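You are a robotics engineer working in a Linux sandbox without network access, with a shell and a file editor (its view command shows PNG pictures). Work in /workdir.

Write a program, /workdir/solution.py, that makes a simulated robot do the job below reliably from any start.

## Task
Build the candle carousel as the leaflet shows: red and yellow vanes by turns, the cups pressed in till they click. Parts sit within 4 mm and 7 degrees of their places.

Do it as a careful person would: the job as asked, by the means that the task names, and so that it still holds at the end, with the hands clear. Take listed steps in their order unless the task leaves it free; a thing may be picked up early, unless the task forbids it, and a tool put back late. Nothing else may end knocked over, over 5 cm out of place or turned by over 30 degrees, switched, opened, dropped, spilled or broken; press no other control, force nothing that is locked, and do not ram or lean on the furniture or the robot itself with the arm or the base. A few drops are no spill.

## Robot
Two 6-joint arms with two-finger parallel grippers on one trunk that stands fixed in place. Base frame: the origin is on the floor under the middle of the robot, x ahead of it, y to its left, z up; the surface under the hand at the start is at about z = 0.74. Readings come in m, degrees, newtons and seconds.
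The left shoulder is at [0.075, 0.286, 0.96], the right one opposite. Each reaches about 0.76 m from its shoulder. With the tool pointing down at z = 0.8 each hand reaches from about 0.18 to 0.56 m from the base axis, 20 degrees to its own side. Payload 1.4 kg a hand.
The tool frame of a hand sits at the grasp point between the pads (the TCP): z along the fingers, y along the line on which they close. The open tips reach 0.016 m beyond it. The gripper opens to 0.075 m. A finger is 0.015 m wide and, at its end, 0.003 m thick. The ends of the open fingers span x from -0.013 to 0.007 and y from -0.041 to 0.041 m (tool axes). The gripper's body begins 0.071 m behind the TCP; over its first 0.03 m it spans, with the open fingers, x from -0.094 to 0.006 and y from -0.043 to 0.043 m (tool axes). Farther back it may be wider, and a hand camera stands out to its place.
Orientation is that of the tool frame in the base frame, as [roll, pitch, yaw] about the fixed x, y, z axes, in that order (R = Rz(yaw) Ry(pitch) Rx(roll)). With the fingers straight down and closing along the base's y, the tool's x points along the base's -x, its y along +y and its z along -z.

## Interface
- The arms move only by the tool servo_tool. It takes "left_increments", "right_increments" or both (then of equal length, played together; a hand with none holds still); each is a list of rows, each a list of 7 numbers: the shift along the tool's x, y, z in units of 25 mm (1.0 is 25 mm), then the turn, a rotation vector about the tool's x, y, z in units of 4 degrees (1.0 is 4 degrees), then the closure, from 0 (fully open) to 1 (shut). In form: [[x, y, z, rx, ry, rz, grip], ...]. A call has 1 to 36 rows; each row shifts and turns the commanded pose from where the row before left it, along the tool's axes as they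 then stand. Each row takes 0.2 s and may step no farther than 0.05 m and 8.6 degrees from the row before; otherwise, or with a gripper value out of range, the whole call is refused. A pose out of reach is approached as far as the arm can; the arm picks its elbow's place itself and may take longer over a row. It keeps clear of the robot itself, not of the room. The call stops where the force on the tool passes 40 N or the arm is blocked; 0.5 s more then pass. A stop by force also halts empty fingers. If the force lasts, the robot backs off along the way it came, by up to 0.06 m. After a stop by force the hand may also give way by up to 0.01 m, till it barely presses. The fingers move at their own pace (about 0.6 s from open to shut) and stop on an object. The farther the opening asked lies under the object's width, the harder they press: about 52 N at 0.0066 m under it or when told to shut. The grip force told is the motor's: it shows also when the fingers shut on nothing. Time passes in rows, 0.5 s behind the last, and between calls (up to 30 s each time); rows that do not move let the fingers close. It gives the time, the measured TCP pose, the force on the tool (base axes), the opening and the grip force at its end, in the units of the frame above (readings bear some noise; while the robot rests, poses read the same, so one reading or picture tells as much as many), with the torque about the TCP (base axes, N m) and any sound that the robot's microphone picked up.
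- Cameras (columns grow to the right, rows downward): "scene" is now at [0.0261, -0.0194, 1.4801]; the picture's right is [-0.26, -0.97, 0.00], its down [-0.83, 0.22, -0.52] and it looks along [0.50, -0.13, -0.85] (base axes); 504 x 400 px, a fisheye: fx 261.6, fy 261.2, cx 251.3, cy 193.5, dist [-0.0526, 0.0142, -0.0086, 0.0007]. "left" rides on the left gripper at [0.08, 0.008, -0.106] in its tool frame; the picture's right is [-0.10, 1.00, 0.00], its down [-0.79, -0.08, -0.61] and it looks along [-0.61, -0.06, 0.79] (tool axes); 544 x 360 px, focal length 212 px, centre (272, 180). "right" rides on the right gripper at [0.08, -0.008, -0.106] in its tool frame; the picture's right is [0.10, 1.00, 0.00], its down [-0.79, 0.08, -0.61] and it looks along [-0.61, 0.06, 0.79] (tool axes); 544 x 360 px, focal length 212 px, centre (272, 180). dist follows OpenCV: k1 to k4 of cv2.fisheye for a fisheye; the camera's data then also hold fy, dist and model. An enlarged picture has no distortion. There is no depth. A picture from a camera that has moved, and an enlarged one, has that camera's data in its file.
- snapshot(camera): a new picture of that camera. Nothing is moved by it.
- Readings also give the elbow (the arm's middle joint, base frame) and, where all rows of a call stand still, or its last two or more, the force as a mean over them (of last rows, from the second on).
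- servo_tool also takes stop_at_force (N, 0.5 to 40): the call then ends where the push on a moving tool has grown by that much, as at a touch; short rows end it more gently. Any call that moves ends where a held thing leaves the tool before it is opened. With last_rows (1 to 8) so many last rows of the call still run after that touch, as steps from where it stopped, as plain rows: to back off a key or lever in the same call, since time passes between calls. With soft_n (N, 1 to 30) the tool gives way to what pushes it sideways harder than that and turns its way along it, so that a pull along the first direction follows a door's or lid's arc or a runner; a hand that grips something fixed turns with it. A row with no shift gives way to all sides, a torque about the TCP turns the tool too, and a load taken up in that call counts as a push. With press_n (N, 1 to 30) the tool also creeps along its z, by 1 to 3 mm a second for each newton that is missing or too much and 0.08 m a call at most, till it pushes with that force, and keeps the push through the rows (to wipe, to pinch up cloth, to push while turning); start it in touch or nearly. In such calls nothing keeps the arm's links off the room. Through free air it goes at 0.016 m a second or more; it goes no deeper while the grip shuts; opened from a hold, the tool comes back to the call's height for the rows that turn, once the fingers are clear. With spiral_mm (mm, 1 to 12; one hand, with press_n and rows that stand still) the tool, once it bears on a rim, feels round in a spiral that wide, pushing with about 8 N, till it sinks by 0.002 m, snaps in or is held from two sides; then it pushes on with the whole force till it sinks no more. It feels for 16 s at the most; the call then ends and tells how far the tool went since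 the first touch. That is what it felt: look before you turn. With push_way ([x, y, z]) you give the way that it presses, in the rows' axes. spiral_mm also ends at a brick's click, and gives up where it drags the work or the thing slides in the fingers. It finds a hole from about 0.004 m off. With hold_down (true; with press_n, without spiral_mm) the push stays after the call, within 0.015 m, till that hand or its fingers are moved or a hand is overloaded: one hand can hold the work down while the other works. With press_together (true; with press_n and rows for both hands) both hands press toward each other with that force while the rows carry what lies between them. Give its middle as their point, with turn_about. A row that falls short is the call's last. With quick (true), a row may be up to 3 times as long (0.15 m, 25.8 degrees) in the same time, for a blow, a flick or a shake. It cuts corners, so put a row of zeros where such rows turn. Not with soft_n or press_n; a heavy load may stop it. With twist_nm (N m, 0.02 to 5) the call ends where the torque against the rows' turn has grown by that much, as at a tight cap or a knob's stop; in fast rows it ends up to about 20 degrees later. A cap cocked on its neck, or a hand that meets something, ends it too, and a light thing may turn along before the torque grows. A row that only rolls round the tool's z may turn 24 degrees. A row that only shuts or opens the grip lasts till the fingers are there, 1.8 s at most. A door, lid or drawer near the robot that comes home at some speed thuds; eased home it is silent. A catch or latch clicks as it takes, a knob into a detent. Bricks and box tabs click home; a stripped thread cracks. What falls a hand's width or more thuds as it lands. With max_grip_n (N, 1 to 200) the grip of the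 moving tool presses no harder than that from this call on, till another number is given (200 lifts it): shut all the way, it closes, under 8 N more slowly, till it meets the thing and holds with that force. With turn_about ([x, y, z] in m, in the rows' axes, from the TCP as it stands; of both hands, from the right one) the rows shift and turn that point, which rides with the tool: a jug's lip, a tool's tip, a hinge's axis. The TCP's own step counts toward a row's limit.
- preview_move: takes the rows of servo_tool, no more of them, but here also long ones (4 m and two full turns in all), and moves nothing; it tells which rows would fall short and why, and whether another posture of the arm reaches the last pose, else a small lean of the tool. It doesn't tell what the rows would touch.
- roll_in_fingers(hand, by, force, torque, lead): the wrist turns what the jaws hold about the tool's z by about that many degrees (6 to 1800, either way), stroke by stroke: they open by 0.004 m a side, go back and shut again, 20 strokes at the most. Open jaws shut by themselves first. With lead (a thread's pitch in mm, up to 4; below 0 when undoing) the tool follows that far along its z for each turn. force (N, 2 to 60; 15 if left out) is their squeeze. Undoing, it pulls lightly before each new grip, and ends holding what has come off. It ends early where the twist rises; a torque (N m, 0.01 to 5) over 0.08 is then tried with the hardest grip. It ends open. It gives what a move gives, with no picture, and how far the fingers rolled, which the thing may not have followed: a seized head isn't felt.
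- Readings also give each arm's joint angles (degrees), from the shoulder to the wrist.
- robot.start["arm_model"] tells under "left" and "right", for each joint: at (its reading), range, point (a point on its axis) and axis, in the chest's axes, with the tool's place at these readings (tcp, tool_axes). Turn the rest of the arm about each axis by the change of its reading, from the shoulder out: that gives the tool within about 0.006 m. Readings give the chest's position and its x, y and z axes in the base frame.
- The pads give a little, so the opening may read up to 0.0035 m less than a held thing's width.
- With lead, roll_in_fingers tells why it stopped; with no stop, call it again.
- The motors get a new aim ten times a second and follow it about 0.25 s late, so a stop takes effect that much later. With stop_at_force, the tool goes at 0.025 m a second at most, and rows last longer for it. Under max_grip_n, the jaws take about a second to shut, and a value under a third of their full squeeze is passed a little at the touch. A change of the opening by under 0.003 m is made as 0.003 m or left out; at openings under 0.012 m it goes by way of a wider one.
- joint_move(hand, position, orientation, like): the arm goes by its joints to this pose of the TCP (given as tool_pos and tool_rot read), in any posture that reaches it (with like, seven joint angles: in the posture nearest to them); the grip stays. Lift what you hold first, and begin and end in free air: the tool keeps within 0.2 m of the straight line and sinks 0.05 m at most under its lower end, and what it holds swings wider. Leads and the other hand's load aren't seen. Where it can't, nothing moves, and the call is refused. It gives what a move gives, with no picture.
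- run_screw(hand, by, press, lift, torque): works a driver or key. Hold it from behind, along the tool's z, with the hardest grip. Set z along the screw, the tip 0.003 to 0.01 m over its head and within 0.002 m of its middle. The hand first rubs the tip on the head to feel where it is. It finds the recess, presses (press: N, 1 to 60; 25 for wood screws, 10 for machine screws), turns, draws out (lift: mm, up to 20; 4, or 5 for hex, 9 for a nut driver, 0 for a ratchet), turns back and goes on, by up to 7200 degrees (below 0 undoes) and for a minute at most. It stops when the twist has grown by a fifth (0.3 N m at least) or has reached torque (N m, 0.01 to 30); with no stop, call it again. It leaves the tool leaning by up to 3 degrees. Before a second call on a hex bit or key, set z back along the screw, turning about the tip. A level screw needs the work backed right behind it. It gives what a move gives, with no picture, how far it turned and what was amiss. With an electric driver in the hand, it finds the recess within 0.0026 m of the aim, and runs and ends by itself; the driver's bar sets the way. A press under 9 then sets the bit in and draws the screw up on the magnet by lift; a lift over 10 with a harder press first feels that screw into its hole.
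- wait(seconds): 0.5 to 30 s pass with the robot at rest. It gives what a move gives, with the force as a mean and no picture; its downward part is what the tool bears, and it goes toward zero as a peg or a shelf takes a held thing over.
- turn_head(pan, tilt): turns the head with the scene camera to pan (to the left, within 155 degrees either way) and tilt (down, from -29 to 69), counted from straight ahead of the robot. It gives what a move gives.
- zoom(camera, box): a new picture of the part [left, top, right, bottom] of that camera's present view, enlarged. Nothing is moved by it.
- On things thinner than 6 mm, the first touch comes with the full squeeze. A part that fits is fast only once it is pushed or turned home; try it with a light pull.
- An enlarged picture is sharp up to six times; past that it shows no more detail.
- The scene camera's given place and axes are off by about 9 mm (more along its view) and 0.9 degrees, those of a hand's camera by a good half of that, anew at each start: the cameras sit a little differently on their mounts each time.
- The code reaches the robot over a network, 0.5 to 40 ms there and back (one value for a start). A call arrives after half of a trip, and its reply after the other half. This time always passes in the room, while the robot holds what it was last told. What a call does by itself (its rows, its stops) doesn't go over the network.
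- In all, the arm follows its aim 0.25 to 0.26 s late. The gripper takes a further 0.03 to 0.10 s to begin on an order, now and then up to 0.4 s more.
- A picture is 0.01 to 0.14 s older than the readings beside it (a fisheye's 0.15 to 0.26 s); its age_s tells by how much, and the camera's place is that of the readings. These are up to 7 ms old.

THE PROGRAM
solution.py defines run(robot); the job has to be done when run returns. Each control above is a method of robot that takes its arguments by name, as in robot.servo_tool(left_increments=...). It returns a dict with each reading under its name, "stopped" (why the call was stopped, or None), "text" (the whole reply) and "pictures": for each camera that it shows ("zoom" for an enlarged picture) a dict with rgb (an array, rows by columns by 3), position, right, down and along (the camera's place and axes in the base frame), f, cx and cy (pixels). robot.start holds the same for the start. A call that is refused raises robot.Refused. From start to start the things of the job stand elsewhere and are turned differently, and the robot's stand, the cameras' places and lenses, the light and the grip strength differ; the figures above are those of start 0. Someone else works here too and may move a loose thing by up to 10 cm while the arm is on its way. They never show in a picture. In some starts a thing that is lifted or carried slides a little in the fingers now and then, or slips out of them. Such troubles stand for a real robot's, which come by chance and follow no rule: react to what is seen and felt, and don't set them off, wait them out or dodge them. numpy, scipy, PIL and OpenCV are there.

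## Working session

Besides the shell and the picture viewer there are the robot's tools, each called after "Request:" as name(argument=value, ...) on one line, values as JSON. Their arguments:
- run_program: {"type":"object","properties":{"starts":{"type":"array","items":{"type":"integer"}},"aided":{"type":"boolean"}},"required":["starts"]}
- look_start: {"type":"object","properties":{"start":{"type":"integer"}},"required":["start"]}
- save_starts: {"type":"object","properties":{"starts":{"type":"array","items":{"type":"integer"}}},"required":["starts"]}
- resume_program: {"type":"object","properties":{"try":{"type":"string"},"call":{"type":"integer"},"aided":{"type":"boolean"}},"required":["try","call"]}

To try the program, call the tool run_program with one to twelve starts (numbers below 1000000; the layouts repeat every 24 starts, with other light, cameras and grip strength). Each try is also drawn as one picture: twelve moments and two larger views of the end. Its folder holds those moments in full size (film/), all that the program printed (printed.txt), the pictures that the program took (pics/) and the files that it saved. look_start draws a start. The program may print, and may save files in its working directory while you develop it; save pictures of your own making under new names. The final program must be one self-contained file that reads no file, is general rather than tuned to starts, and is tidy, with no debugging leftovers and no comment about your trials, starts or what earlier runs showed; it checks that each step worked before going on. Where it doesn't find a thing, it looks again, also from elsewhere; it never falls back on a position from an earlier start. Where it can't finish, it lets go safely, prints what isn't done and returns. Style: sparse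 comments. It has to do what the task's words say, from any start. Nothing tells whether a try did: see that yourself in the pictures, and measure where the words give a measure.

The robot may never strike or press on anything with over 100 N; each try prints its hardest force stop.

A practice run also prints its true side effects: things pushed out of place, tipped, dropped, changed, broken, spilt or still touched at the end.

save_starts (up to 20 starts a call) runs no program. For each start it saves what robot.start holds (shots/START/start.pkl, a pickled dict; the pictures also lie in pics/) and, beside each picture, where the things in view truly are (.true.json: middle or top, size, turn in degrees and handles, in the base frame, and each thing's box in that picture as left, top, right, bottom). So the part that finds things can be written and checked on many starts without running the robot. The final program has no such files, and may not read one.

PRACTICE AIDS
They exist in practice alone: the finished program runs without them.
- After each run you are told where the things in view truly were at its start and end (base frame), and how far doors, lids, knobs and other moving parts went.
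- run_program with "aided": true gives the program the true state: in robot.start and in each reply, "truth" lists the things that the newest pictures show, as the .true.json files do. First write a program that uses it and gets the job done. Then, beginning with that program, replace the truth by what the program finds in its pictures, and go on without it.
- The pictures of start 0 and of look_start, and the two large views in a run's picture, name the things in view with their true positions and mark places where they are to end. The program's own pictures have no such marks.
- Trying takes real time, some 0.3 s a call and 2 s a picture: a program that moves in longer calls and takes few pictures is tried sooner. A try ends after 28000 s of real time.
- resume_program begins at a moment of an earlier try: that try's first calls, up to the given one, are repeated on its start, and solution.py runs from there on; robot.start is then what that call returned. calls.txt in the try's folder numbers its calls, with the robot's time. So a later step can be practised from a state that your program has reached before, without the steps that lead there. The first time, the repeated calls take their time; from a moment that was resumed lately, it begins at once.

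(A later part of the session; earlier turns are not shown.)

View /tmp/m.png

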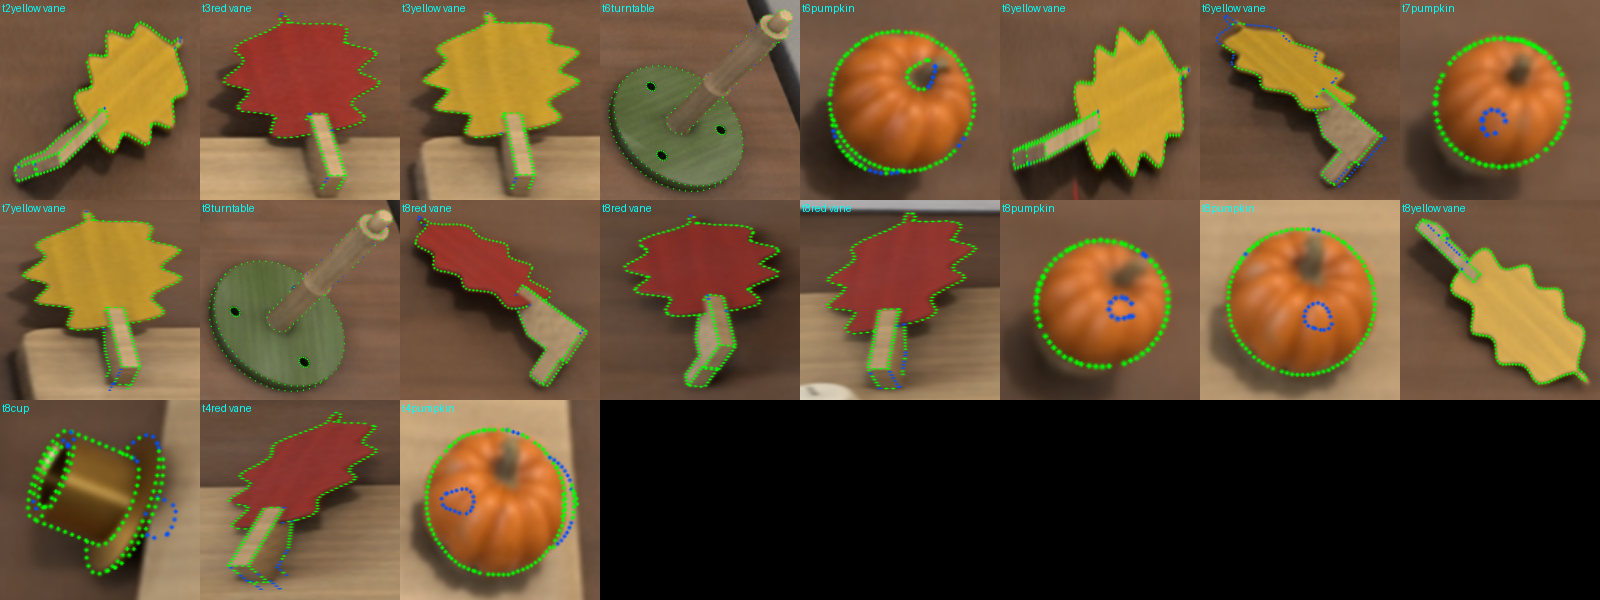

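```bash
cd /workdir && ls && wc -l src/*.py dev/*.py && nproc && free -g
```

```text
dev
pics
runs
shots
solution.py
src
start0
   302 src/a_geom.py
   124 src/b_parts.py
   212 src/c_fit.py
   130 src/d_arm.py
   112 src/e_world.py
   209 src/f_motion.py
    88 src/g_cell.py
   232 src/h_find.py
   174 src/i_look.py
   107 src/j_grips.py
     7 dev/a_.py
    42 dev/basic.py
     4 dev/build.py
    18 dev/calib.py
    19 dev/close.py
    28 dev/fit_base.py
    34 dev/fit_boards.py
    39 dev/fit_close.py
    28 dev/fit_finger.py
    25 dev/fit_finger2.py
    44 dev/fit_kin.py
    41 dev/fit_lathes.py
    46 dev/fit_vane.py
    26 dev/fit_vane0.py
    23 dev/fit_vane2.py
    69 dev/hdr.py
    48 dev/kin.py
    24 dev/mont.py
    15 dev/rec.py
    16 dev/replay.py
    32 dev/stats.py
    15 dev/t_find.py
    53 dev/tools.py
    23 dev/view_balls.py
    17 dev/view_hand.py
     8 dev/world.py
    22 dev/x_cal.py
    24 dev/x_close.py
    28 dev/x_prev.py
     5 dev/x_survey.py
  2513 total
2
               total        used        free      shared  buff/cache   available
Mem:               3           0           3           0           0           3
Swap:              0           0           0
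```

```bash
cd /workdir && cat src/a_geom.py src/b_parts.py src/c_fit.py
```

```text
"""Builds the candle carousel: turntable, pumpkins, cups, candles, hub, red vanes, yellow vanes."""
import functools
import itertools

import cv2
import numpy as np
from scipy.sparse.csgraph import dijkstra
from scipy.spatial.distance import cdist
from scipy.spatial.transform import Rotation

MM = 1e-3
TABLE_Z = 0.74
UP = np.array([0.0, 0.0, 1.0])
HANDS = ("left", "right")


# ---------------------------------------------------------------- rigid motions

def unit(v):
    v = np.asarray(v, float)
    return v / (np.linalg.norm(v, axis=-1, keepdims=True) + 1e-12)


def cross(a, b):
    a, b = np.asarray(a), np.asarray(b)
    return a[..., [1, 2, 0]] * b[..., [2, 0, 1]] - a[..., [2, 0, 1]] * b[..., [1, 2, 0]]


def skew(v):
    return np.array([[0, -v[2], v[1]], [v[2], 0, -v[0]], [-v[1], v[0], 0.0]])


def exp_rot(v):
    return cv2.Rodrigues(np.array(v, float))[0]


def log_rot(R):
    v = 0.5 * np.array([R[2, 1] - R[1, 2], R[0, 2] - R[2, 0], R[1, 0] - R[0, 1]])
    s, c = np.linalg.norm(v), 0.5 * (np.trace(R) - 1)
    if c < -0.9:
        return Rotation.from_matrix(R).as_rotvec()
    return v * (np.arctan2(s, c) / s if s > 1e-9 else 1.0)


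def frame(p=(0, 0, 0), R=None):
    T = np.eye(4)
    T[:3, 3] = p
    if R is not None:
        T[:3, :3] = R
    return T


def turn(axis, degrees):
    axis = np.eye(3)["xyz".index(axis)] if isinstance(axis, str) else unit(axis)
    return frame(R=exp_rot(axis * np.radians(degrees)))


def shift(x=0.0, y=0.0, z=0.0):
    return frame((x, y, z))


def inv(T):
    return frame(-T[:3, :3].T @ T[:3, 3], T[:3, :3].T)


def apply(T, P):
    return np.asarray(P) @ T[:3, :3].T + T[:3, 3]


def nudge(T, d):
    """T shifted by d[:3] and turned about its own origin by d[3:], both in the outer axes."""
    return frame(T[:3, 3] + d[:3], exp_rot(d[3:]) @ T[:3, :3])


def gap(A, B):
    """The nudge that takes B to A."""
    return np.concatenate([A[:3, 3] - B[:3, 3], log_rot(A[:3, :3] @ B[:3, :3].T)])


def angle(a, b):
    return float(np.degrees(np.arccos(np.clip(unit(a) @ unit(b), -1, 1))))


def swing(a, b):
    """The shortest rotation that takes direction a to direction b."""
    axis = cross(unit(a), unit(b))
    if np.linalg.norm(axis) < 1e-9:
        axis = cross(a, [0.48, 0.6, 0.64])
    return exp_rot(unit(axis) * np.radians(angle(a, b)))


def heading(v):
    return float(np.degrees(np.arctan2(v[1], v[0])))


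def wrap(degrees, period=360.0):
    return (degrees + period / 2) % period - period / 2


def spread(mm, degrees):
    """Information matrix of a pose known to so many mm and degrees."""
    s = np.concatenate([np.broadcast_to(mm, 3) * MM, np.radians(np.broadcast_to(degrees, 3))])
    return np.diag(1 / s ** 2)


# ---------------------------------------------------------------- solids

class Outline:
    """Signed distance to a plane polygon, from a table."""

    def __init__(self, polygon):
        self.lo = polygon.min(0) - 0.004
        self.hi = polygon.max(0) + 0.004
        self.cell = max(0.2 * MM, (self.hi - self.lo).max() / 700)
        mask = np.zeros(np.ceil((self.hi - self.lo) / self.cell).astype(int)[::-1] + 2, np.uint8)
        cv2.fillPoly(mask, [np.round((polygon - self.lo) / self.cell * 16).astype(np.int32)], 1, shift=4)
        self.table = self.cell * (cv2.distanceTransform(1 - mask, cv2.DIST_L2, 5)
                                  - cv2.distanceTransform(mask, cv2.DIST_L2, 5) + mask)

    def __call__(self, x, y):
        cx, cy = np.clip(x, self.lo[0], self.hi[0]), np.clip(y, self.lo[1], self.hi[1])
        d = self.table[((cy - self.lo[1]) / self.cell + 0.5).astype(int), ((cx - self.lo[0]) / self.cell + 0.5).astype(int)]
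        out = np.hypot(x - cx, y - cy)
        return np.where(out > 0, np.maximum(np.hypot(out, d), out + 0.004), d)


class Solid:
    """Vertices, and edges with the normals of their two faces; a sharp edge shows also inside the silhouette."""
    outline = None

    def finish(self, paint, vertices, edges, first, second, sharp, place=None):
        self.paint = paint
        self.place = np.eye(4) if place is None else place
        self.back = inv(self.place)
        R = self.place[:3, :3]
        self.vertices = apply(self.place, vertices)
        self.edges, self.sharp = np.array(edges), np.array(sharp, bool)
        self.first, self.second = np.array(first) @ R.T, np.array(second) @ R.T

    def seen_edges(self, eye):
        """Edges that face the eye, and for those on the silhouette the outward normal."""
        ray = eye - self.vertices[self.edges].mean(1)
        a, b = (self.first * ray).sum(1) > 0, (self.second * ray).sum(1) > 0
        keep = (a != b) | (self.sharp & a)
        return np.nonzero(keep)[0], ((self.first + self.second) * (a != b)[:, None])[keep]

    def skin(self, spacing):
        ends = self.vertices[self.edges]
        n = int(np.linalg.norm(ends[:, 1] - ends[:, 0], axis=1).max() / spacing * 2) + 2
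        t = np.linspace(0, 1, n)[:, None, None]
        P = (ends[:, 0] * (1 - t) + ends[:, 1] * t).reshape(-1, 3)
        return P[np.unique(np.round(P / spacing).astype(int), axis=0, return_index=True)[1]]


class Lathe(Solid):
    """A profile of (radius, height, sharp) in mm, from the axis below to the axis above."""

    def __init__(self, paint, profile, sides=48):
        profile = np.array(profile, float)
        self.profile = p = profile[:, :2] * MM
        step = np.diff(p, axis=0)
        normal = unit(np.c_[step[:, 1], -step[:, 0]])
        phi = np.arange(sides) * 2 * np.pi / sides

        def around(rz, at):
            return np.c_[rz[0] * np.cos(at), rz[0] * np.sin(at), np.full(sides, rz[1])]

        k, half = np.arange(sides), np.pi / sides
        edges, first, second, sharp = [], [], [], []
        for i in range(len(p) - 1):
            edges.append(np.c_[i * sides + k, (i + 1) * sides + k])
            first.append(around(normal[i], phi - half))
            second.append(around(normal[i], phi + half))
            sharp += [False] * sides
            if i:
                edges.append(np.c_[i * sides + k, i * sides + (k + 1) % sides])
                first.append(around(normal[i - 1], phi + half))
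                second.append(around(normal[i], phi + half))
                sharp += [profile[i, 2] > 0] * sides
        self.finish(paint, np.vstack([around(rz, phi) for rz in p]), np.vstack(edges), np.vstack(first),
                    np.vstack(second), sharp)

    def distance(self, P):
        if self.outline is None:
            self.outline = Outline(np.vstack([self.profile, self.profile[::-1] * [-1, 1]]))
        return self.outline(np.hypot(P[..., 0], P[..., 1]), P[..., 2])


class Plate(Solid):
    """An anticlockwise polygon in mm with a thickness, set at a place."""

    def __init__(self, paint, polygon, thickness, place=None, sharp=True):
        self.polygon = p = np.array(polygon, float) * MM
        self.half = thickness * MM / 2
        n = len(p)
        step = np.roll(p, -1, 0) - p
        side = unit(np.c_[step[:, 1], -step[:, 0], np.zeros(n)])
        before, top = np.roll(side, 1, 0), np.tile(UP, (n, 1))
        k = np.arange(n)
        corners = (side * before).sum(1) < 0.5
        self.finish(paint, np.vstack([np.c_[p, np.full(n, z)] for z in (-self.half, self.half)]),
                    np.vstack([np.c_[k, (k + 1) % n], n + np.c_[k, (k + 1) % n], np.c_[k, k + n]]),
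                    np.vstack([side, side, side]), np.vstack([-top, top, before]),
                    np.concatenate([np.full(2 * n, sharp), corners & sharp]), place)

    def distance(self, P):
        if self.outline is None:
            self.outline = Outline(self.polygon)
        P = apply(self.back, P)
        a, b = self.outline(P[..., 0], P[..., 1]), np.abs(P[..., 2]) - self.half
        return np.hypot(np.maximum(a, 0), np.maximum(b, 0)) + np.minimum(np.maximum(a, b), 0)


class Finger(Solid):
    """Sections of (z, front x, back x, thickness) in mm from root to tip; the inner face lies at y = side * inner."""

    def __init__(self, sections, inner, side):
        self.sections, self.inner, self.side = np.array(sections, float) * MM, inner, side
        rings = np.array([[(xf, inner, z), (xf, inner + t, z), (xb, inner + t, z), (xb, inner, z)]
                          for z, xf, xb, t in self.sections])
        faces = unit(cross(np.roll(rings, -1, 1)[:-1] - rings[:-1], rings[1:] - rings[:-1]))
        faces = np.concatenate([faces, np.tile(UP, (1, 4, 1))])
        edges, first, second = [], [], []
        for i, k in itertools.product(range(len(rings) - 1), range(4)):
            edges += [(4 * i + k, 4 * i + 4 + k), (4 * i + 4 + k, 4 * i + 4 + (k + 1) % 4)]
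            first += [faces[i, k]] * 2
            second += [faces[i, k - 1], faces[i + 1, k]]
        flip = np.array([1, side, 1])
        self.finish("hand", rings.reshape(-1, 3) * flip, edges, first * flip, second * flip, [False] * len(edges))

    def distance(self, P):
        x, y, z = P[..., 0], P[..., 1] * self.side - self.inner, P[..., 2]
        front, back, thick = (np.interp(z, self.sections[:, 0], self.sections[:, i]) for i in (1, 2, 3))
        d = np.array([np.maximum(x - front, 0.7 * (back - x)), np.maximum(-y, 0.93 * (y - thick)),
                      np.maximum(z - self.sections[-1, 0], self.sections[0, 0] - z)])
        return np.sqrt((np.maximum(d, 0) ** 2).sum(0)) + np.minimum(d.max(0), 0)


class Mouths(Solid):
    """Rims of holes in a top face, as anticlockwise polygons in mm."""

    def __init__(self, polygons, z):
        n = len(polygons[0])
        k = np.arange(n)
        self.vertices = np.vstack([np.c_[p, np.full(n, z)] for p in polygons]) * MM
        self.edges = np.vstack([i * n + np.c_[k, (k + 1) % n] for i in range(len(polygons))])
        self.paint = "hole"

    def seen_edges(self, eye):
        keep = np.arange(len(self.edges) if eye[2] > self.vertices[0, 2] else 0)
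        step = self.vertices[self.edges[keep, 1]] - self.vertices[self.edges[keep, 0]]
        return keep, cross(step, UP)


class Shape:
    def __init__(self, solids, mouths=()):
        self.solids = list(solids)
        self.drawn = self.solids + list(mouths)
        corners = np.vstack([s.vertices for s in self.solids])
        self.centre = (corners.min(0) + corners.max(0)) / 2
        self.half = (corners.max(0) - corners.min(0)) / 2
        self.radius = np.linalg.norm(corners - self.centre, axis=1).max()
        self.skins = {}

    def distance(self, P):
        return np.min([s.distance(P) for s in self.solids], axis=0)

    def skin(self, spacing):
        if spacing not in self.skins:
            self.skins[spacing] = np.vstack([s.skin(spacing) for s in self.solids])
        return self.skins[spacing]

    def blocks(self, eye, P, skip=1.5 * MM, depth=0.25 * MM):
        """Which points are hidden from the eye by this shape."""
        length = np.linalg.norm(eye - P, axis=1)
        ray = (eye - P) / length[:, None]
        mid = ((self.centre - P) * ray).sum(1)
        half = np.sqrt(np.maximum(self.radius ** 2 - ((self.centre - P) ** 2).sum(1) + mid ** 2, 0))
        t, end = np.maximum(mid - half, skip), np.minimum(mid + half, length)
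        hidden = np.zeros(len(P), bool)
        live = np.nonzero(t < end)[0]
        for step in range(40):
            if not len(live):
                break
            d = self.distance(P[live] + ray[live] * t[live, None])
            hidden[live[d < -depth]] = True
            t[live] += np.maximum(d, (0.8 + 0.06 * step) * MM)
            live = live[(d >= -depth) & (t[live] < end[live])]
        return hidden


def circle(x, y, r, sides=24):
    phi = np.arange(sides) * 2 * np.pi / sides
    return np.c_[x + r * np.cos(phi), y + r * np.sin(phi)]


def oblong(x, y, length, width):
    return np.array([[-1, -1], [1, -1], [1, 1], [-1, 1]]) * [length / 2, width / 2] + [x, y]


def ring_of(polygon, count):
    return [polygon @ turn("z", 360 * i / count)[:2, :2].T for i in range(count)]


# ---------------------------------------------------------------- the kit, in mm; a part's origin is its foot

def rounded(length, width, r):
    corners = ((1, 1), (-1, 1), (-1, -1), (1, -1))
    return np.vstack([circle(sx * (length / 2 - r), sy * (width / 2 - r), r, 16)[np.arange(4 * i, 4 * i + 5) % 16]
                      for i, (sx, sy) in enumerate(corners)])


def board(length, width, holes, radius):
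    return Shape([Plate("wood", rounded(length, width, 9.5), 20, shift(z=0.01))],
                 [Mouths([circle(holes, y, radius) for y in (-75, 0, 75)], 20)])


def row_of(x, z):
    return [shift(x * MM, y * MM, z * MM) for y in (-75, 0, 75)]


def around(x, z, count):
    return [turn("z", 360 * i / count) @ shift(x * MM, 0, z * MM) for i in range(count)]


LEAF_SIDE = [(0, 7.8), (1.2, 12), (3, 13.8), (5.5, 14.1), (10, 12.7), (14.5, 11.6), (17.5, 12.6), (21, 17.2), (23.5, 21),
             (26, 21.9), (29, 20.3), (33, 17.5), (36.5, 17.2), (40, 19.7), (43, 22.7), (45.5, 23.9), (48, 22.9),
             (52, 18.9), (56, 16), (60, 16.2), (65, 17.7), (68, 17.3), (71, 13.8), (74.5, 6), (78, 0.9), (82, 1.1)]
LEAF = shift(26.6 * MM, 0, 27.2 * MM) @ turn("x", -30.5)


def vane(colour):
    stem = [(-3.8, 0), (3.8, 0), (4.6, 0.9), (4.6, 14.2), (18.2, 14.2), (36, 23.1), (36, 30.8), (-5.9, 30.9), (-5.9, 14.2),
            (-4.6, 14.2), (-4.6, 0.9)]
    leaf = [(x, -y) for x, y in LEAF_SIDE] + [(85.6, 0)] + LEAF_SIDE[::-1]
    return Shape([Plate("wood", stem, 4.8, turn("x", 90)), Plate(colour, leaf, 1.5, LEAF, sharp=False)])


BASE = Shape([Lathe("wood", [(0, 0, 0), (122, 0, 0), (122, 17, 1), (0, 17, 0)], 96),
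              Lathe("metal", [(0, 17, 0), (8.15, 17, 1), (8.15, 20.4, 1), (2.8, 20.4, 0), (2.8, 88, 0), (0.8, 95, 0),
                              (0, 95, 0)], 24)],
             [Mouths(ring_of(circle(96.1, 0, 5.5), 3), 17)])
TURNTABLE = Shape([Lathe("green", [(0, 0, 0), (61, 0, 1), (61, 12, 1), (0, 12, 0)]),
                   Lathe("wood", [(0, 12, 0), (10.6, 12, 1), (10, 159.3, 0), (8.5, 164, 0), (11, 170.3, 0), (11, 175.2, 1),
                                  (6, 175.2, 1), (6, 189.3, 0), (4.8, 191.2, 1), (0, 191.2, 0)])],
                  [Mouths(ring_of(circle(41, 0, 4.7), 3), 12)])
PUMPKIN = Shape([Lathe("orange", [(0, 15, 0), (10, 15, 0), (12.9, 17, 0), (15.2, 21, 0), (16.3, 25, 0), (16.3, 29, 0),
                                  (15.6, 33, 0), (13.4, 37, 0), (10.5, 39.4, 0), (7, 40, 0), (0, 38, 0)], 24),
                 Lathe("wood", [(0, 0, 0), (3.2, 0, 0), (4, 1, 0), (4, 11.2, 0), (11, 11.2, 1), (11, 15.2, 1), (0, 15.2, 0)]),
                 Lathe("stalk", [(0, 38, 0), (2.9, 39, 0), (1.7, 45, 0), (0, 48, 0)], 12)])
CUP = Shape([Lathe("brass", [(0, 0, 0), (4.2, 0, 0), (5, 1.2, 0), (5, 11, 0), (16.7, 11, 0), (19, 13.6, 1), (12, 15.6, 1),
                             (12, 34.6, 1), (9.3, 34.6, 1), (8.35, 33.6, 1), (8.35, 18.6, 1), (0, 18.6, 0)])])
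CANDLE = Shape([Lathe("wax", [(0, 0, 0), (7.2, 0, 0), (8, 1, 0), (8, 72.5, 0), (7.2, 73.7, 1), (0, 74, 0)], 32),
                Lathe("wick", [(0, 74, 0), (0.6, 74, 0), (0.6, 82, 0), (0, 82, 0)], 6)])
HUB = Shape([Lathe("wood", [(0, 0, 0), (29, 0, 0), (29, 16.6, 1), (0, 16.6, 0)]),
             Lathe("dark", [(0, 16.6, 0), (9.6, 16.6, 1), (7, 21, 0), (10.9, 26, 0), (10.9, 30, 0), (9, 31, 0),
                            (8.4, 39.7, 0), (0.3, 48, 0), (0, 48, 0)], 24)],
            [Mouths(ring_of(oblong(20.6, 0, 9.3, 5.3), 6), 16.6)])
LEAFLET = Shape([Plate("paper", [(0, 0), (175, 0), (175, 260), (148, 260)], 424, turn("x", 90))])
BOARDS = [(board(200, 220, -75, 5.3), {"cup": row_of(-75, 9.5), "candle": row_of(-17, 6), "vane": row_of(36, 6)}),
          (board(120, 200, -34.6, 4.2), {"pumpkin": row_of(-34.6, 9.3), "vane": row_of(27, 6)})]


class Kind:
    """`paint` finds it, in a patch of at least `area` mm2 about `spot`; `rests` are the tilts at which it can lie."""

    def __init__(self, name, shape, count, paint, area, spot, rests, period=None):
        self.name, self.shape, self.count, self.paint, self.area = name, shape, count, paint, area
        self.spot, self.rests, self.period = np.array(spot) * MM, rests, period
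        self.family = name.split()[-1]


VANE_RESTS = (0, 25, 45, 60, 85, 120, 150, 180, -130, -90, -45)
KINDS = {k.name: k for k in (
    Kind("turntable", TURNTABLE, 1, "green", 2500, (0, 0, 12), (0, 106), 120),
    Kind("pumpkin", PUMPKIN, 3, "orange", 250, (0, 0, 28), (0, 72, 100, 125)),
    Kind("cup", CUP, 3, "brass", 200, (0, 0, 19), (0, 42, 75, 108, 180)),
    Kind("candle", CANDLE, 3, "wax", 150, (0, 0, 55), (0, 90)),
    Kind("hub", HUB, 1, "wood", 700, (0, 0, 14), (0, 90, 135), 60),
    Kind("red vane", vane("red"), 3, "red", 200, (68, 0, 28), VANE_RESTS),
    Kind("yellow vane", vane("yellow"), 3, "yellow", 200, (68, 0, 28), VANE_RESTS))}

FINGER = [(-30, 9.1, -37.2, 12.8), (-13.2, 8.5, -27.3, 6.5), (16, 6.8, -6, 2.55)]
FINGER_ROOT = [(-70, 9, -94, 28), (-58, 8.5, -88, 24), (-48, 8.5, -62, 20)]
FULL_OPENING = 0.075


def fingers(opening, whole=False):
    return Shape([Finger(FINGER_ROOT * whole + FINGER, opening / 2 + 0.7 * MM, side) for side in (1, -1)])


# ---------------------------------------------------------------- colours

WOOD_RGB, TABLE_RGB = np.array([200, 168, 124]), np.array([128, 97, 76])
# From pale to deep, as log(red / green) and log(green / blue), and the width of that band.
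TINTS = {"wood": (0.13, 0.24, 0.25, 0.55, 0.06), "yellow": (0.17, 0.5, 0.28, 1.35, 0.065),
         "orange": (0.44, 0.5, 0.75, 1.45, 0.1), "red": (0.42, 0.0, 1.25, 0.25, 0.12),
         "green": (-0.05, 0.25, -0.16, 0.65, 0.08), "brass": (0.15, 0.6, 0.6, 1.7, 0.17),
         "wax": (0.0, 0.02, 0.08, 0.15, 0.06), "paper": (-0.02, -0.08, 0.04, 0.02, 0.07),
         "stalk": (0.08, 0.25, 0.2, 0.6, 0.1)}


def tint(paint, rgb):
    """How well the colours pass for that paint, from 0 to 1."""
    u0, v0, u1, v1, width = TINTS[paint]
    c = np.log(rgb + 4)
    u, v, du, dv = c[..., 0] - c[..., 1] - u0, c[..., 1] - c[..., 2] - v0, u1 - u0, v1 - v0
    t = np.clip((u * du + v * dv) / (du * du + dv * dv), 0, 1)
    return 1 / (1 + (((u - t * du) ** 2 + (v - t * dv) ** 2) / width ** 2) ** 2)


def plausible(paint, inner, outer, rim):
    """How likely an edge with these colours on its two sides is one of that paint."""
    if paint == "hole":
        return (inner.sum(-1) < 0.85 * outer.sum(-1)) * 1.0
    if paint == "hand":
        grey = np.abs(inner[..., 0] - inner[..., 2]) < 15 + 0.25 * inner[..., 0]
        return np.where(inner.sum(-1) < outer.sum(-1), 1.0, 0.3) * np.where(grey, 1.0, 0.3)
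    if paint not in TINTS:
        return np.ones(inner.shape[:2])
    mine, beyond = tint(paint, inner), tint(paint, outer)
    if paint == "brass":
        mine = np.maximum(mine, inner[..., 0] > 225)
    if paint == "wood":
        return 0.35 + 0.65 * np.where(rim, mine, np.maximum(mine, beyond))
    return (0.15 + 0.85 * np.where(rim, mine, np.maximum(mine, beyond))) * (1 - 0.4 * beyond * rim)


# ---------------------------------------------------------------- fitting shapes to pictures

class Picture:
    """A picture without distortion; an enlarged one is turned against its camera, whose given pose is `whole`."""

    def __init__(self, data, gains=(1, 1, 1), whole=None):
        self.rgb = cv2.GaussianBlur(np.asarray(data["rgb"], np.float32), (0, 0), 0.8) * np.float32(gains)
        self.f, self.centre = data["f"], np.array([data["cx"], data["cy"]]) - 0.5
        self.size = np.array(self.rgb.shape[1::-1])
        self.told = camera_pose(data)
        self.turned = np.eye(4) if whole is None else frame(R=whole[:3, :3].T @ self.told[:3, :3])

    def project(self, P):
        return P[..., :2] / np.maximum(P[..., 2:], 1e-3) * self.f + self.centre

    def ray(self, u):
        u = (np.asarray(u, float) - self.centre) / self.f
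        return unit(np.concatenate([u, np.ones(u.shape[:-1] + (1,))], -1))

    def holds(self, u, margin=3):
        return ((u > margin) & (u < self.size - 1 - margin)).all(-1)

    def sample(self, u, image=None):
        u = np.float32(u)
        return cv2.remap(self.rgb if image is None else image, u[..., 0], u[..., 1], cv2.INTER_LINEAR,
                         borderMode=cv2.BORDER_REPLICATE)


def camera_pose(data):
    axes = np.array([data["right"], data["down"], data["along"]], float).T
    return frame(data["position"], Rotation.from_matrix(axes).as_matrix())


class Guess:
    """A pose being estimated, with what was known of it before; without that it is fixed."""

    def __init__(self, pose, known=None, prior=None):
        self.pose, self.known = pose.copy(), known
        self.prior = pose.copy() if prior is None else prior
        self.covariance = np.zeros((6, 6))


class Sight:
    """One shape in one picture; `screens` are the things that may hide it."""

    def __init__(self, picture, camera, shape, body, screens=(), count=220):
        self.picture, self.camera, self.shape, self.body = picture, camera, shape, body
        self.screens, self.count = screens, count
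        self.points = np.zeros((0, 3))
        self.score = self.gain = 0.0

    def lens(self):
        return self.camera.pose @ self.picture.turned

    def relative(self):
        return inv(self.lens()) @ self.body.pose

    def trace(self):
        """Spreads points over the edges that the camera should see."""
        pic, T = self.picture, self.relative()
        eye = inv(T)[:3, 3]
        ends, outward, solid, edge = [], [], [], []
        for i, s in enumerate(self.shape.drawn):
            keep, out = s.seen_edges(eye)
            ends.append(s.vertices[s.edges[keep]])
            outward.append(out)
            solid.append(np.full(len(keep), i))
            edge.append(keep)
        ends, outward, solid, edge = (np.concatenate(x) for x in (ends, outward, solid, edge))
        seen = apply(T, ends)
        u = pic.project(seen)
        step = u[:, 1] - u[:, 0]
        usable = (seen[..., 2] > 0.02).all(1) & (u.max(1) > 0).all(1) & (u.min(1) < pic.size).all(1)
        length = np.linalg.norm(step, axis=1) * usable
        weight = length * np.array([3.0 if s.paint == "hole" else 1.0 for s in self.shape.drawn])[solid]
        total = np.cumsum(weight)
        self.spacing = max(2.0, total[-1] / self.count)
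        at = np.arange(self.spacing / 2, total[-1], self.spacing)
        k = np.searchsorted(total, at)
        t = (1 - (total[k] - at) / weight[k])[:, None]
        P = ends[k, 0] * (1 - t) + ends[k, 1] * t
        keep = pic.holds(pic.project(apply(T, P)))
        keep[keep] = ~self.shape.blocks(eye, P[keep])
        self.unscreened = int(keep.sum())
        world = apply(self.body.pose, P)
        for screen in self.screens:
            if keep.any():
                back = inv(screen.pose)
                keep[keep] = ~screen.shape.blocks(apply(back, self.camera.pose[:3, 3]), apply(back, world[keep]),
                                                  2 * MM, -0.4 * MM)
        k, self.points, self.along = k[keep], P[keep], t[keep]
        self.solid, self.edge = solid[k], edge[k]
        normal = unit(step[k][:, ::-1] * [1, -1])
        self.pixels = pic.project(apply(T, self.points))
        side = ((pic.project(apply(T, self.points + 1e-4 * outward[k])) - self.pixels) * normal).sum(1)
        self.normal = normal * np.where(side < 0, -1, 1)[:, None]
        self.rim = np.abs(outward[k]).sum(1) > 0

    def strength(self, reach):
        """How much each place along each point's normal looks like that point's edge."""
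        steps = np.arange(-reach - 3, reach + 4)
        line = self.pixels[:, None] + self.normal[:, None] * steps[:, None]
        aside = 1.5 * self.normal[:, None, ::-1] * [1, -1]
        colour = (self.picture.sample(line - aside) + self.picture.sample(line) + self.picture.sample(line + aside)) / 3
        slope = (colour[:, 4:-2] - colour[:, 2:-4]) / 2
        grey = slope.mean(-1)
        size = np.sqrt(grey ** 2 + 2 * ((slope - grey[..., None]) ** 2).sum(-1))
        inner, outer = colour[:, :-6], colour[:, 6:]
        contrast = size / (1.5 + 0.012 * (inner + outer).mean(-1))
        trust = np.ones_like(size)
        for i in np.unique(self.solid):
            m = self.solid == i
            trust[m] = plausible(self.shape.drawn[i].paint, inner[m], outer[m], self.rim[m, None])
        return size, trust * contrast ** 2 / (1 + contrast ** 2)

    def match(self, reach):
        self.trace()
        if not len(self.points):
            return
        size, quality = self.strength(reach)
        a, b, c = size[:, :-2], size[:, 1:-1], size[:, 2:]
        quality = quality[:, 1:-1] * ((b >= a) & (b > c)) * (0.6 + 0.4 * b / (size.max(1, keepdims=True) + 1e-6))
        offset = np.arange(1 - reach, reach) + 0.5 * (a - c) / np.minimum(a - 2 * b + c, -1e-6)
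        best = np.argsort(-quality, axis=1)[:, :4]
        self.quality = np.take_along_axis(quality, best, 1)
        self.offset = np.take_along_axis(offset, best, 1) * (self.quality > 0)

    def pull(self, sigma):
        """Residuals in pixels, their weights, and how they change with a nudge of the body or the camera."""
        X = apply(self.relative(), self.points)
        miss = self.offset - ((self.picture.project(X) - self.pixels) * self.normal).sum(1)[:, None]
        scale = self.picture.f / X[:, 2]
        rough = 0.25 * MM * scale[:, None]
        like = self.quality * np.exp(-0.5 * miss ** 2 / (sigma ** 2 + rough ** 2))
        total = like.sum(1) + 1e-9
        self.support = (self.quality * np.exp(-0.5 * miss ** 2 / (1.4 ** 2 + rough ** 2))).max(1)
        self.score = float(self.support.mean())
        self.gain = (self.score - 0.35) * len(X) * self.spacing
        grad = np.c_[self.normal, -(self.normal * X[:, :2]).sum(1) / X[:, 2]] * scale[:, None]
        grad = grad @ self.lens()[:3, :3].T
        lever = self.points @ self.body.pose[:3, :3].T
        sight = X @ self.lens()[:3, :3].T
        noise = 0.6 ** 2 + (0.15 * MM * scale) ** 2 + (0.25 * sigma) ** 2
        weight = total / (total + 0.15) / noise * min(1.0, 50 / len(X), self.spacing / 8)
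        return (like * miss).sum(1) / total, weight, np.c_[grad, cross(lever, grad)], -np.c_[grad, cross(sight, grad)]


def adjust(sights, reaches=(12, 6, 4)):
    """Moves the free poses until the shapes' edges lie on the pictures' edges."""
    free = list({id(g): g for s in sights for g in (s.camera, s.body) if g.known is not None}.values())
    slot = {id(g): slice(6 * i, 6 * i + 6) for i, g in enumerate(free)}
    for reach in reaches:
        for s in sights:
            s.match(reach)
            s.score = s.gain = 0.0
        for sigma in np.maximum(1.0, reach * np.array([0.5, 0.35, 0.25, 0.2])):
            H, b = np.zeros((6 * len(free),) * 2), np.zeros(6 * len(free))
            for g in free:
                H[slot[id(g)], slot[id(g)]] += g.known
                b[slot[id(g)]] += g.known @ gap(g.prior, g.pose)
            for s in sights:
                if len(s.points):
                    residual, weight, by_body, by_camera = s.pull(sigma)
                    J = np.zeros((len(residual), len(b)))
                    for g, part in ((s.body, by_body), (s.camera, by_camera)):
                        if g.known is not None:
                            J[:, slot[id(g)]] += part
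                    H += J.T @ (J * weight[:, None])
                    b += J.T @ (residual * weight)
            covariance = np.linalg.inv(H)
            step = covariance @ b
            for g in free:
                g.pose = nudge(g.pose, step[slot[id(g)]])
                g.covariance = covariance[slot[id(g)], slot[id(g)]]


def slide(sight, reach):
    """The shift in pixels that best lays the shape's edges on the picture, by trying all up to `reach`."""
    sight.trace()
    if len(sight.points) < 10:
        return np.zeros(2)
    pic = sight.picture
    shrink = max(1, int(np.ceil(reach / 16)))
    small = cv2.GaussianBlur(pic.rgb, (0, 0), 0.7 * shrink)
    ticks = np.arange(-reach, reach + 1, shrink)
    shifts = np.stack(np.meshgrid(ticks, ticks), -1).reshape(-1, 2)
    m = slice(None, None, max(1, len(sight.points) // 100))
    at = sight.pixels[m, None] + shifts
    out = sight.normal[m, None] * (1 + shrink)
    inner, outer = pic.sample(at - out, small), pic.sample(at + out, small)
    contrast = np.linalg.norm(inner - outer, axis=-1) / (12 + 0.12 * (inner + outer).mean(-1))
    quality = contrast ** 2 / (1 + contrast ** 2)
    solid, rim = sight.solid[m], sight.rim[m]
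    for i in np.unique(solid):
        k = solid == i
        quality[k] *= plausible(sight.shape.drawn[i].paint, inner[k], outer[k], rim[k, None])
    total = np.where(pic.holds(at), quality, 0.2).mean(0) * (1 - 0.05 * (shifts ** 2).sum(1) / reach ** 2)
    return shifts[np.argmax(total)].astype(float)


def snap_to(sight, reach, mover, level=False):
    """Moves the body or the camera by the best shift, across the line of sight or on the level."""
    du = slide(sight, reach)
    if len(sight.points):
        depth = apply(sight.relative(), sight.points)[:, 2].mean()
        d = sight.lens()[:3, :2] @ du * depth / sight.picture.f
        ray = unit(apply(sight.body.pose, sight.points.mean(0)) - sight.camera.pose[:3, 3])
        if level and ray[2] < -0.45:
            d = d - ray * d[2] / ray[2]
        mover.pose = shift(*(d if mover is sight.body else -d)) @ mover.pose
```

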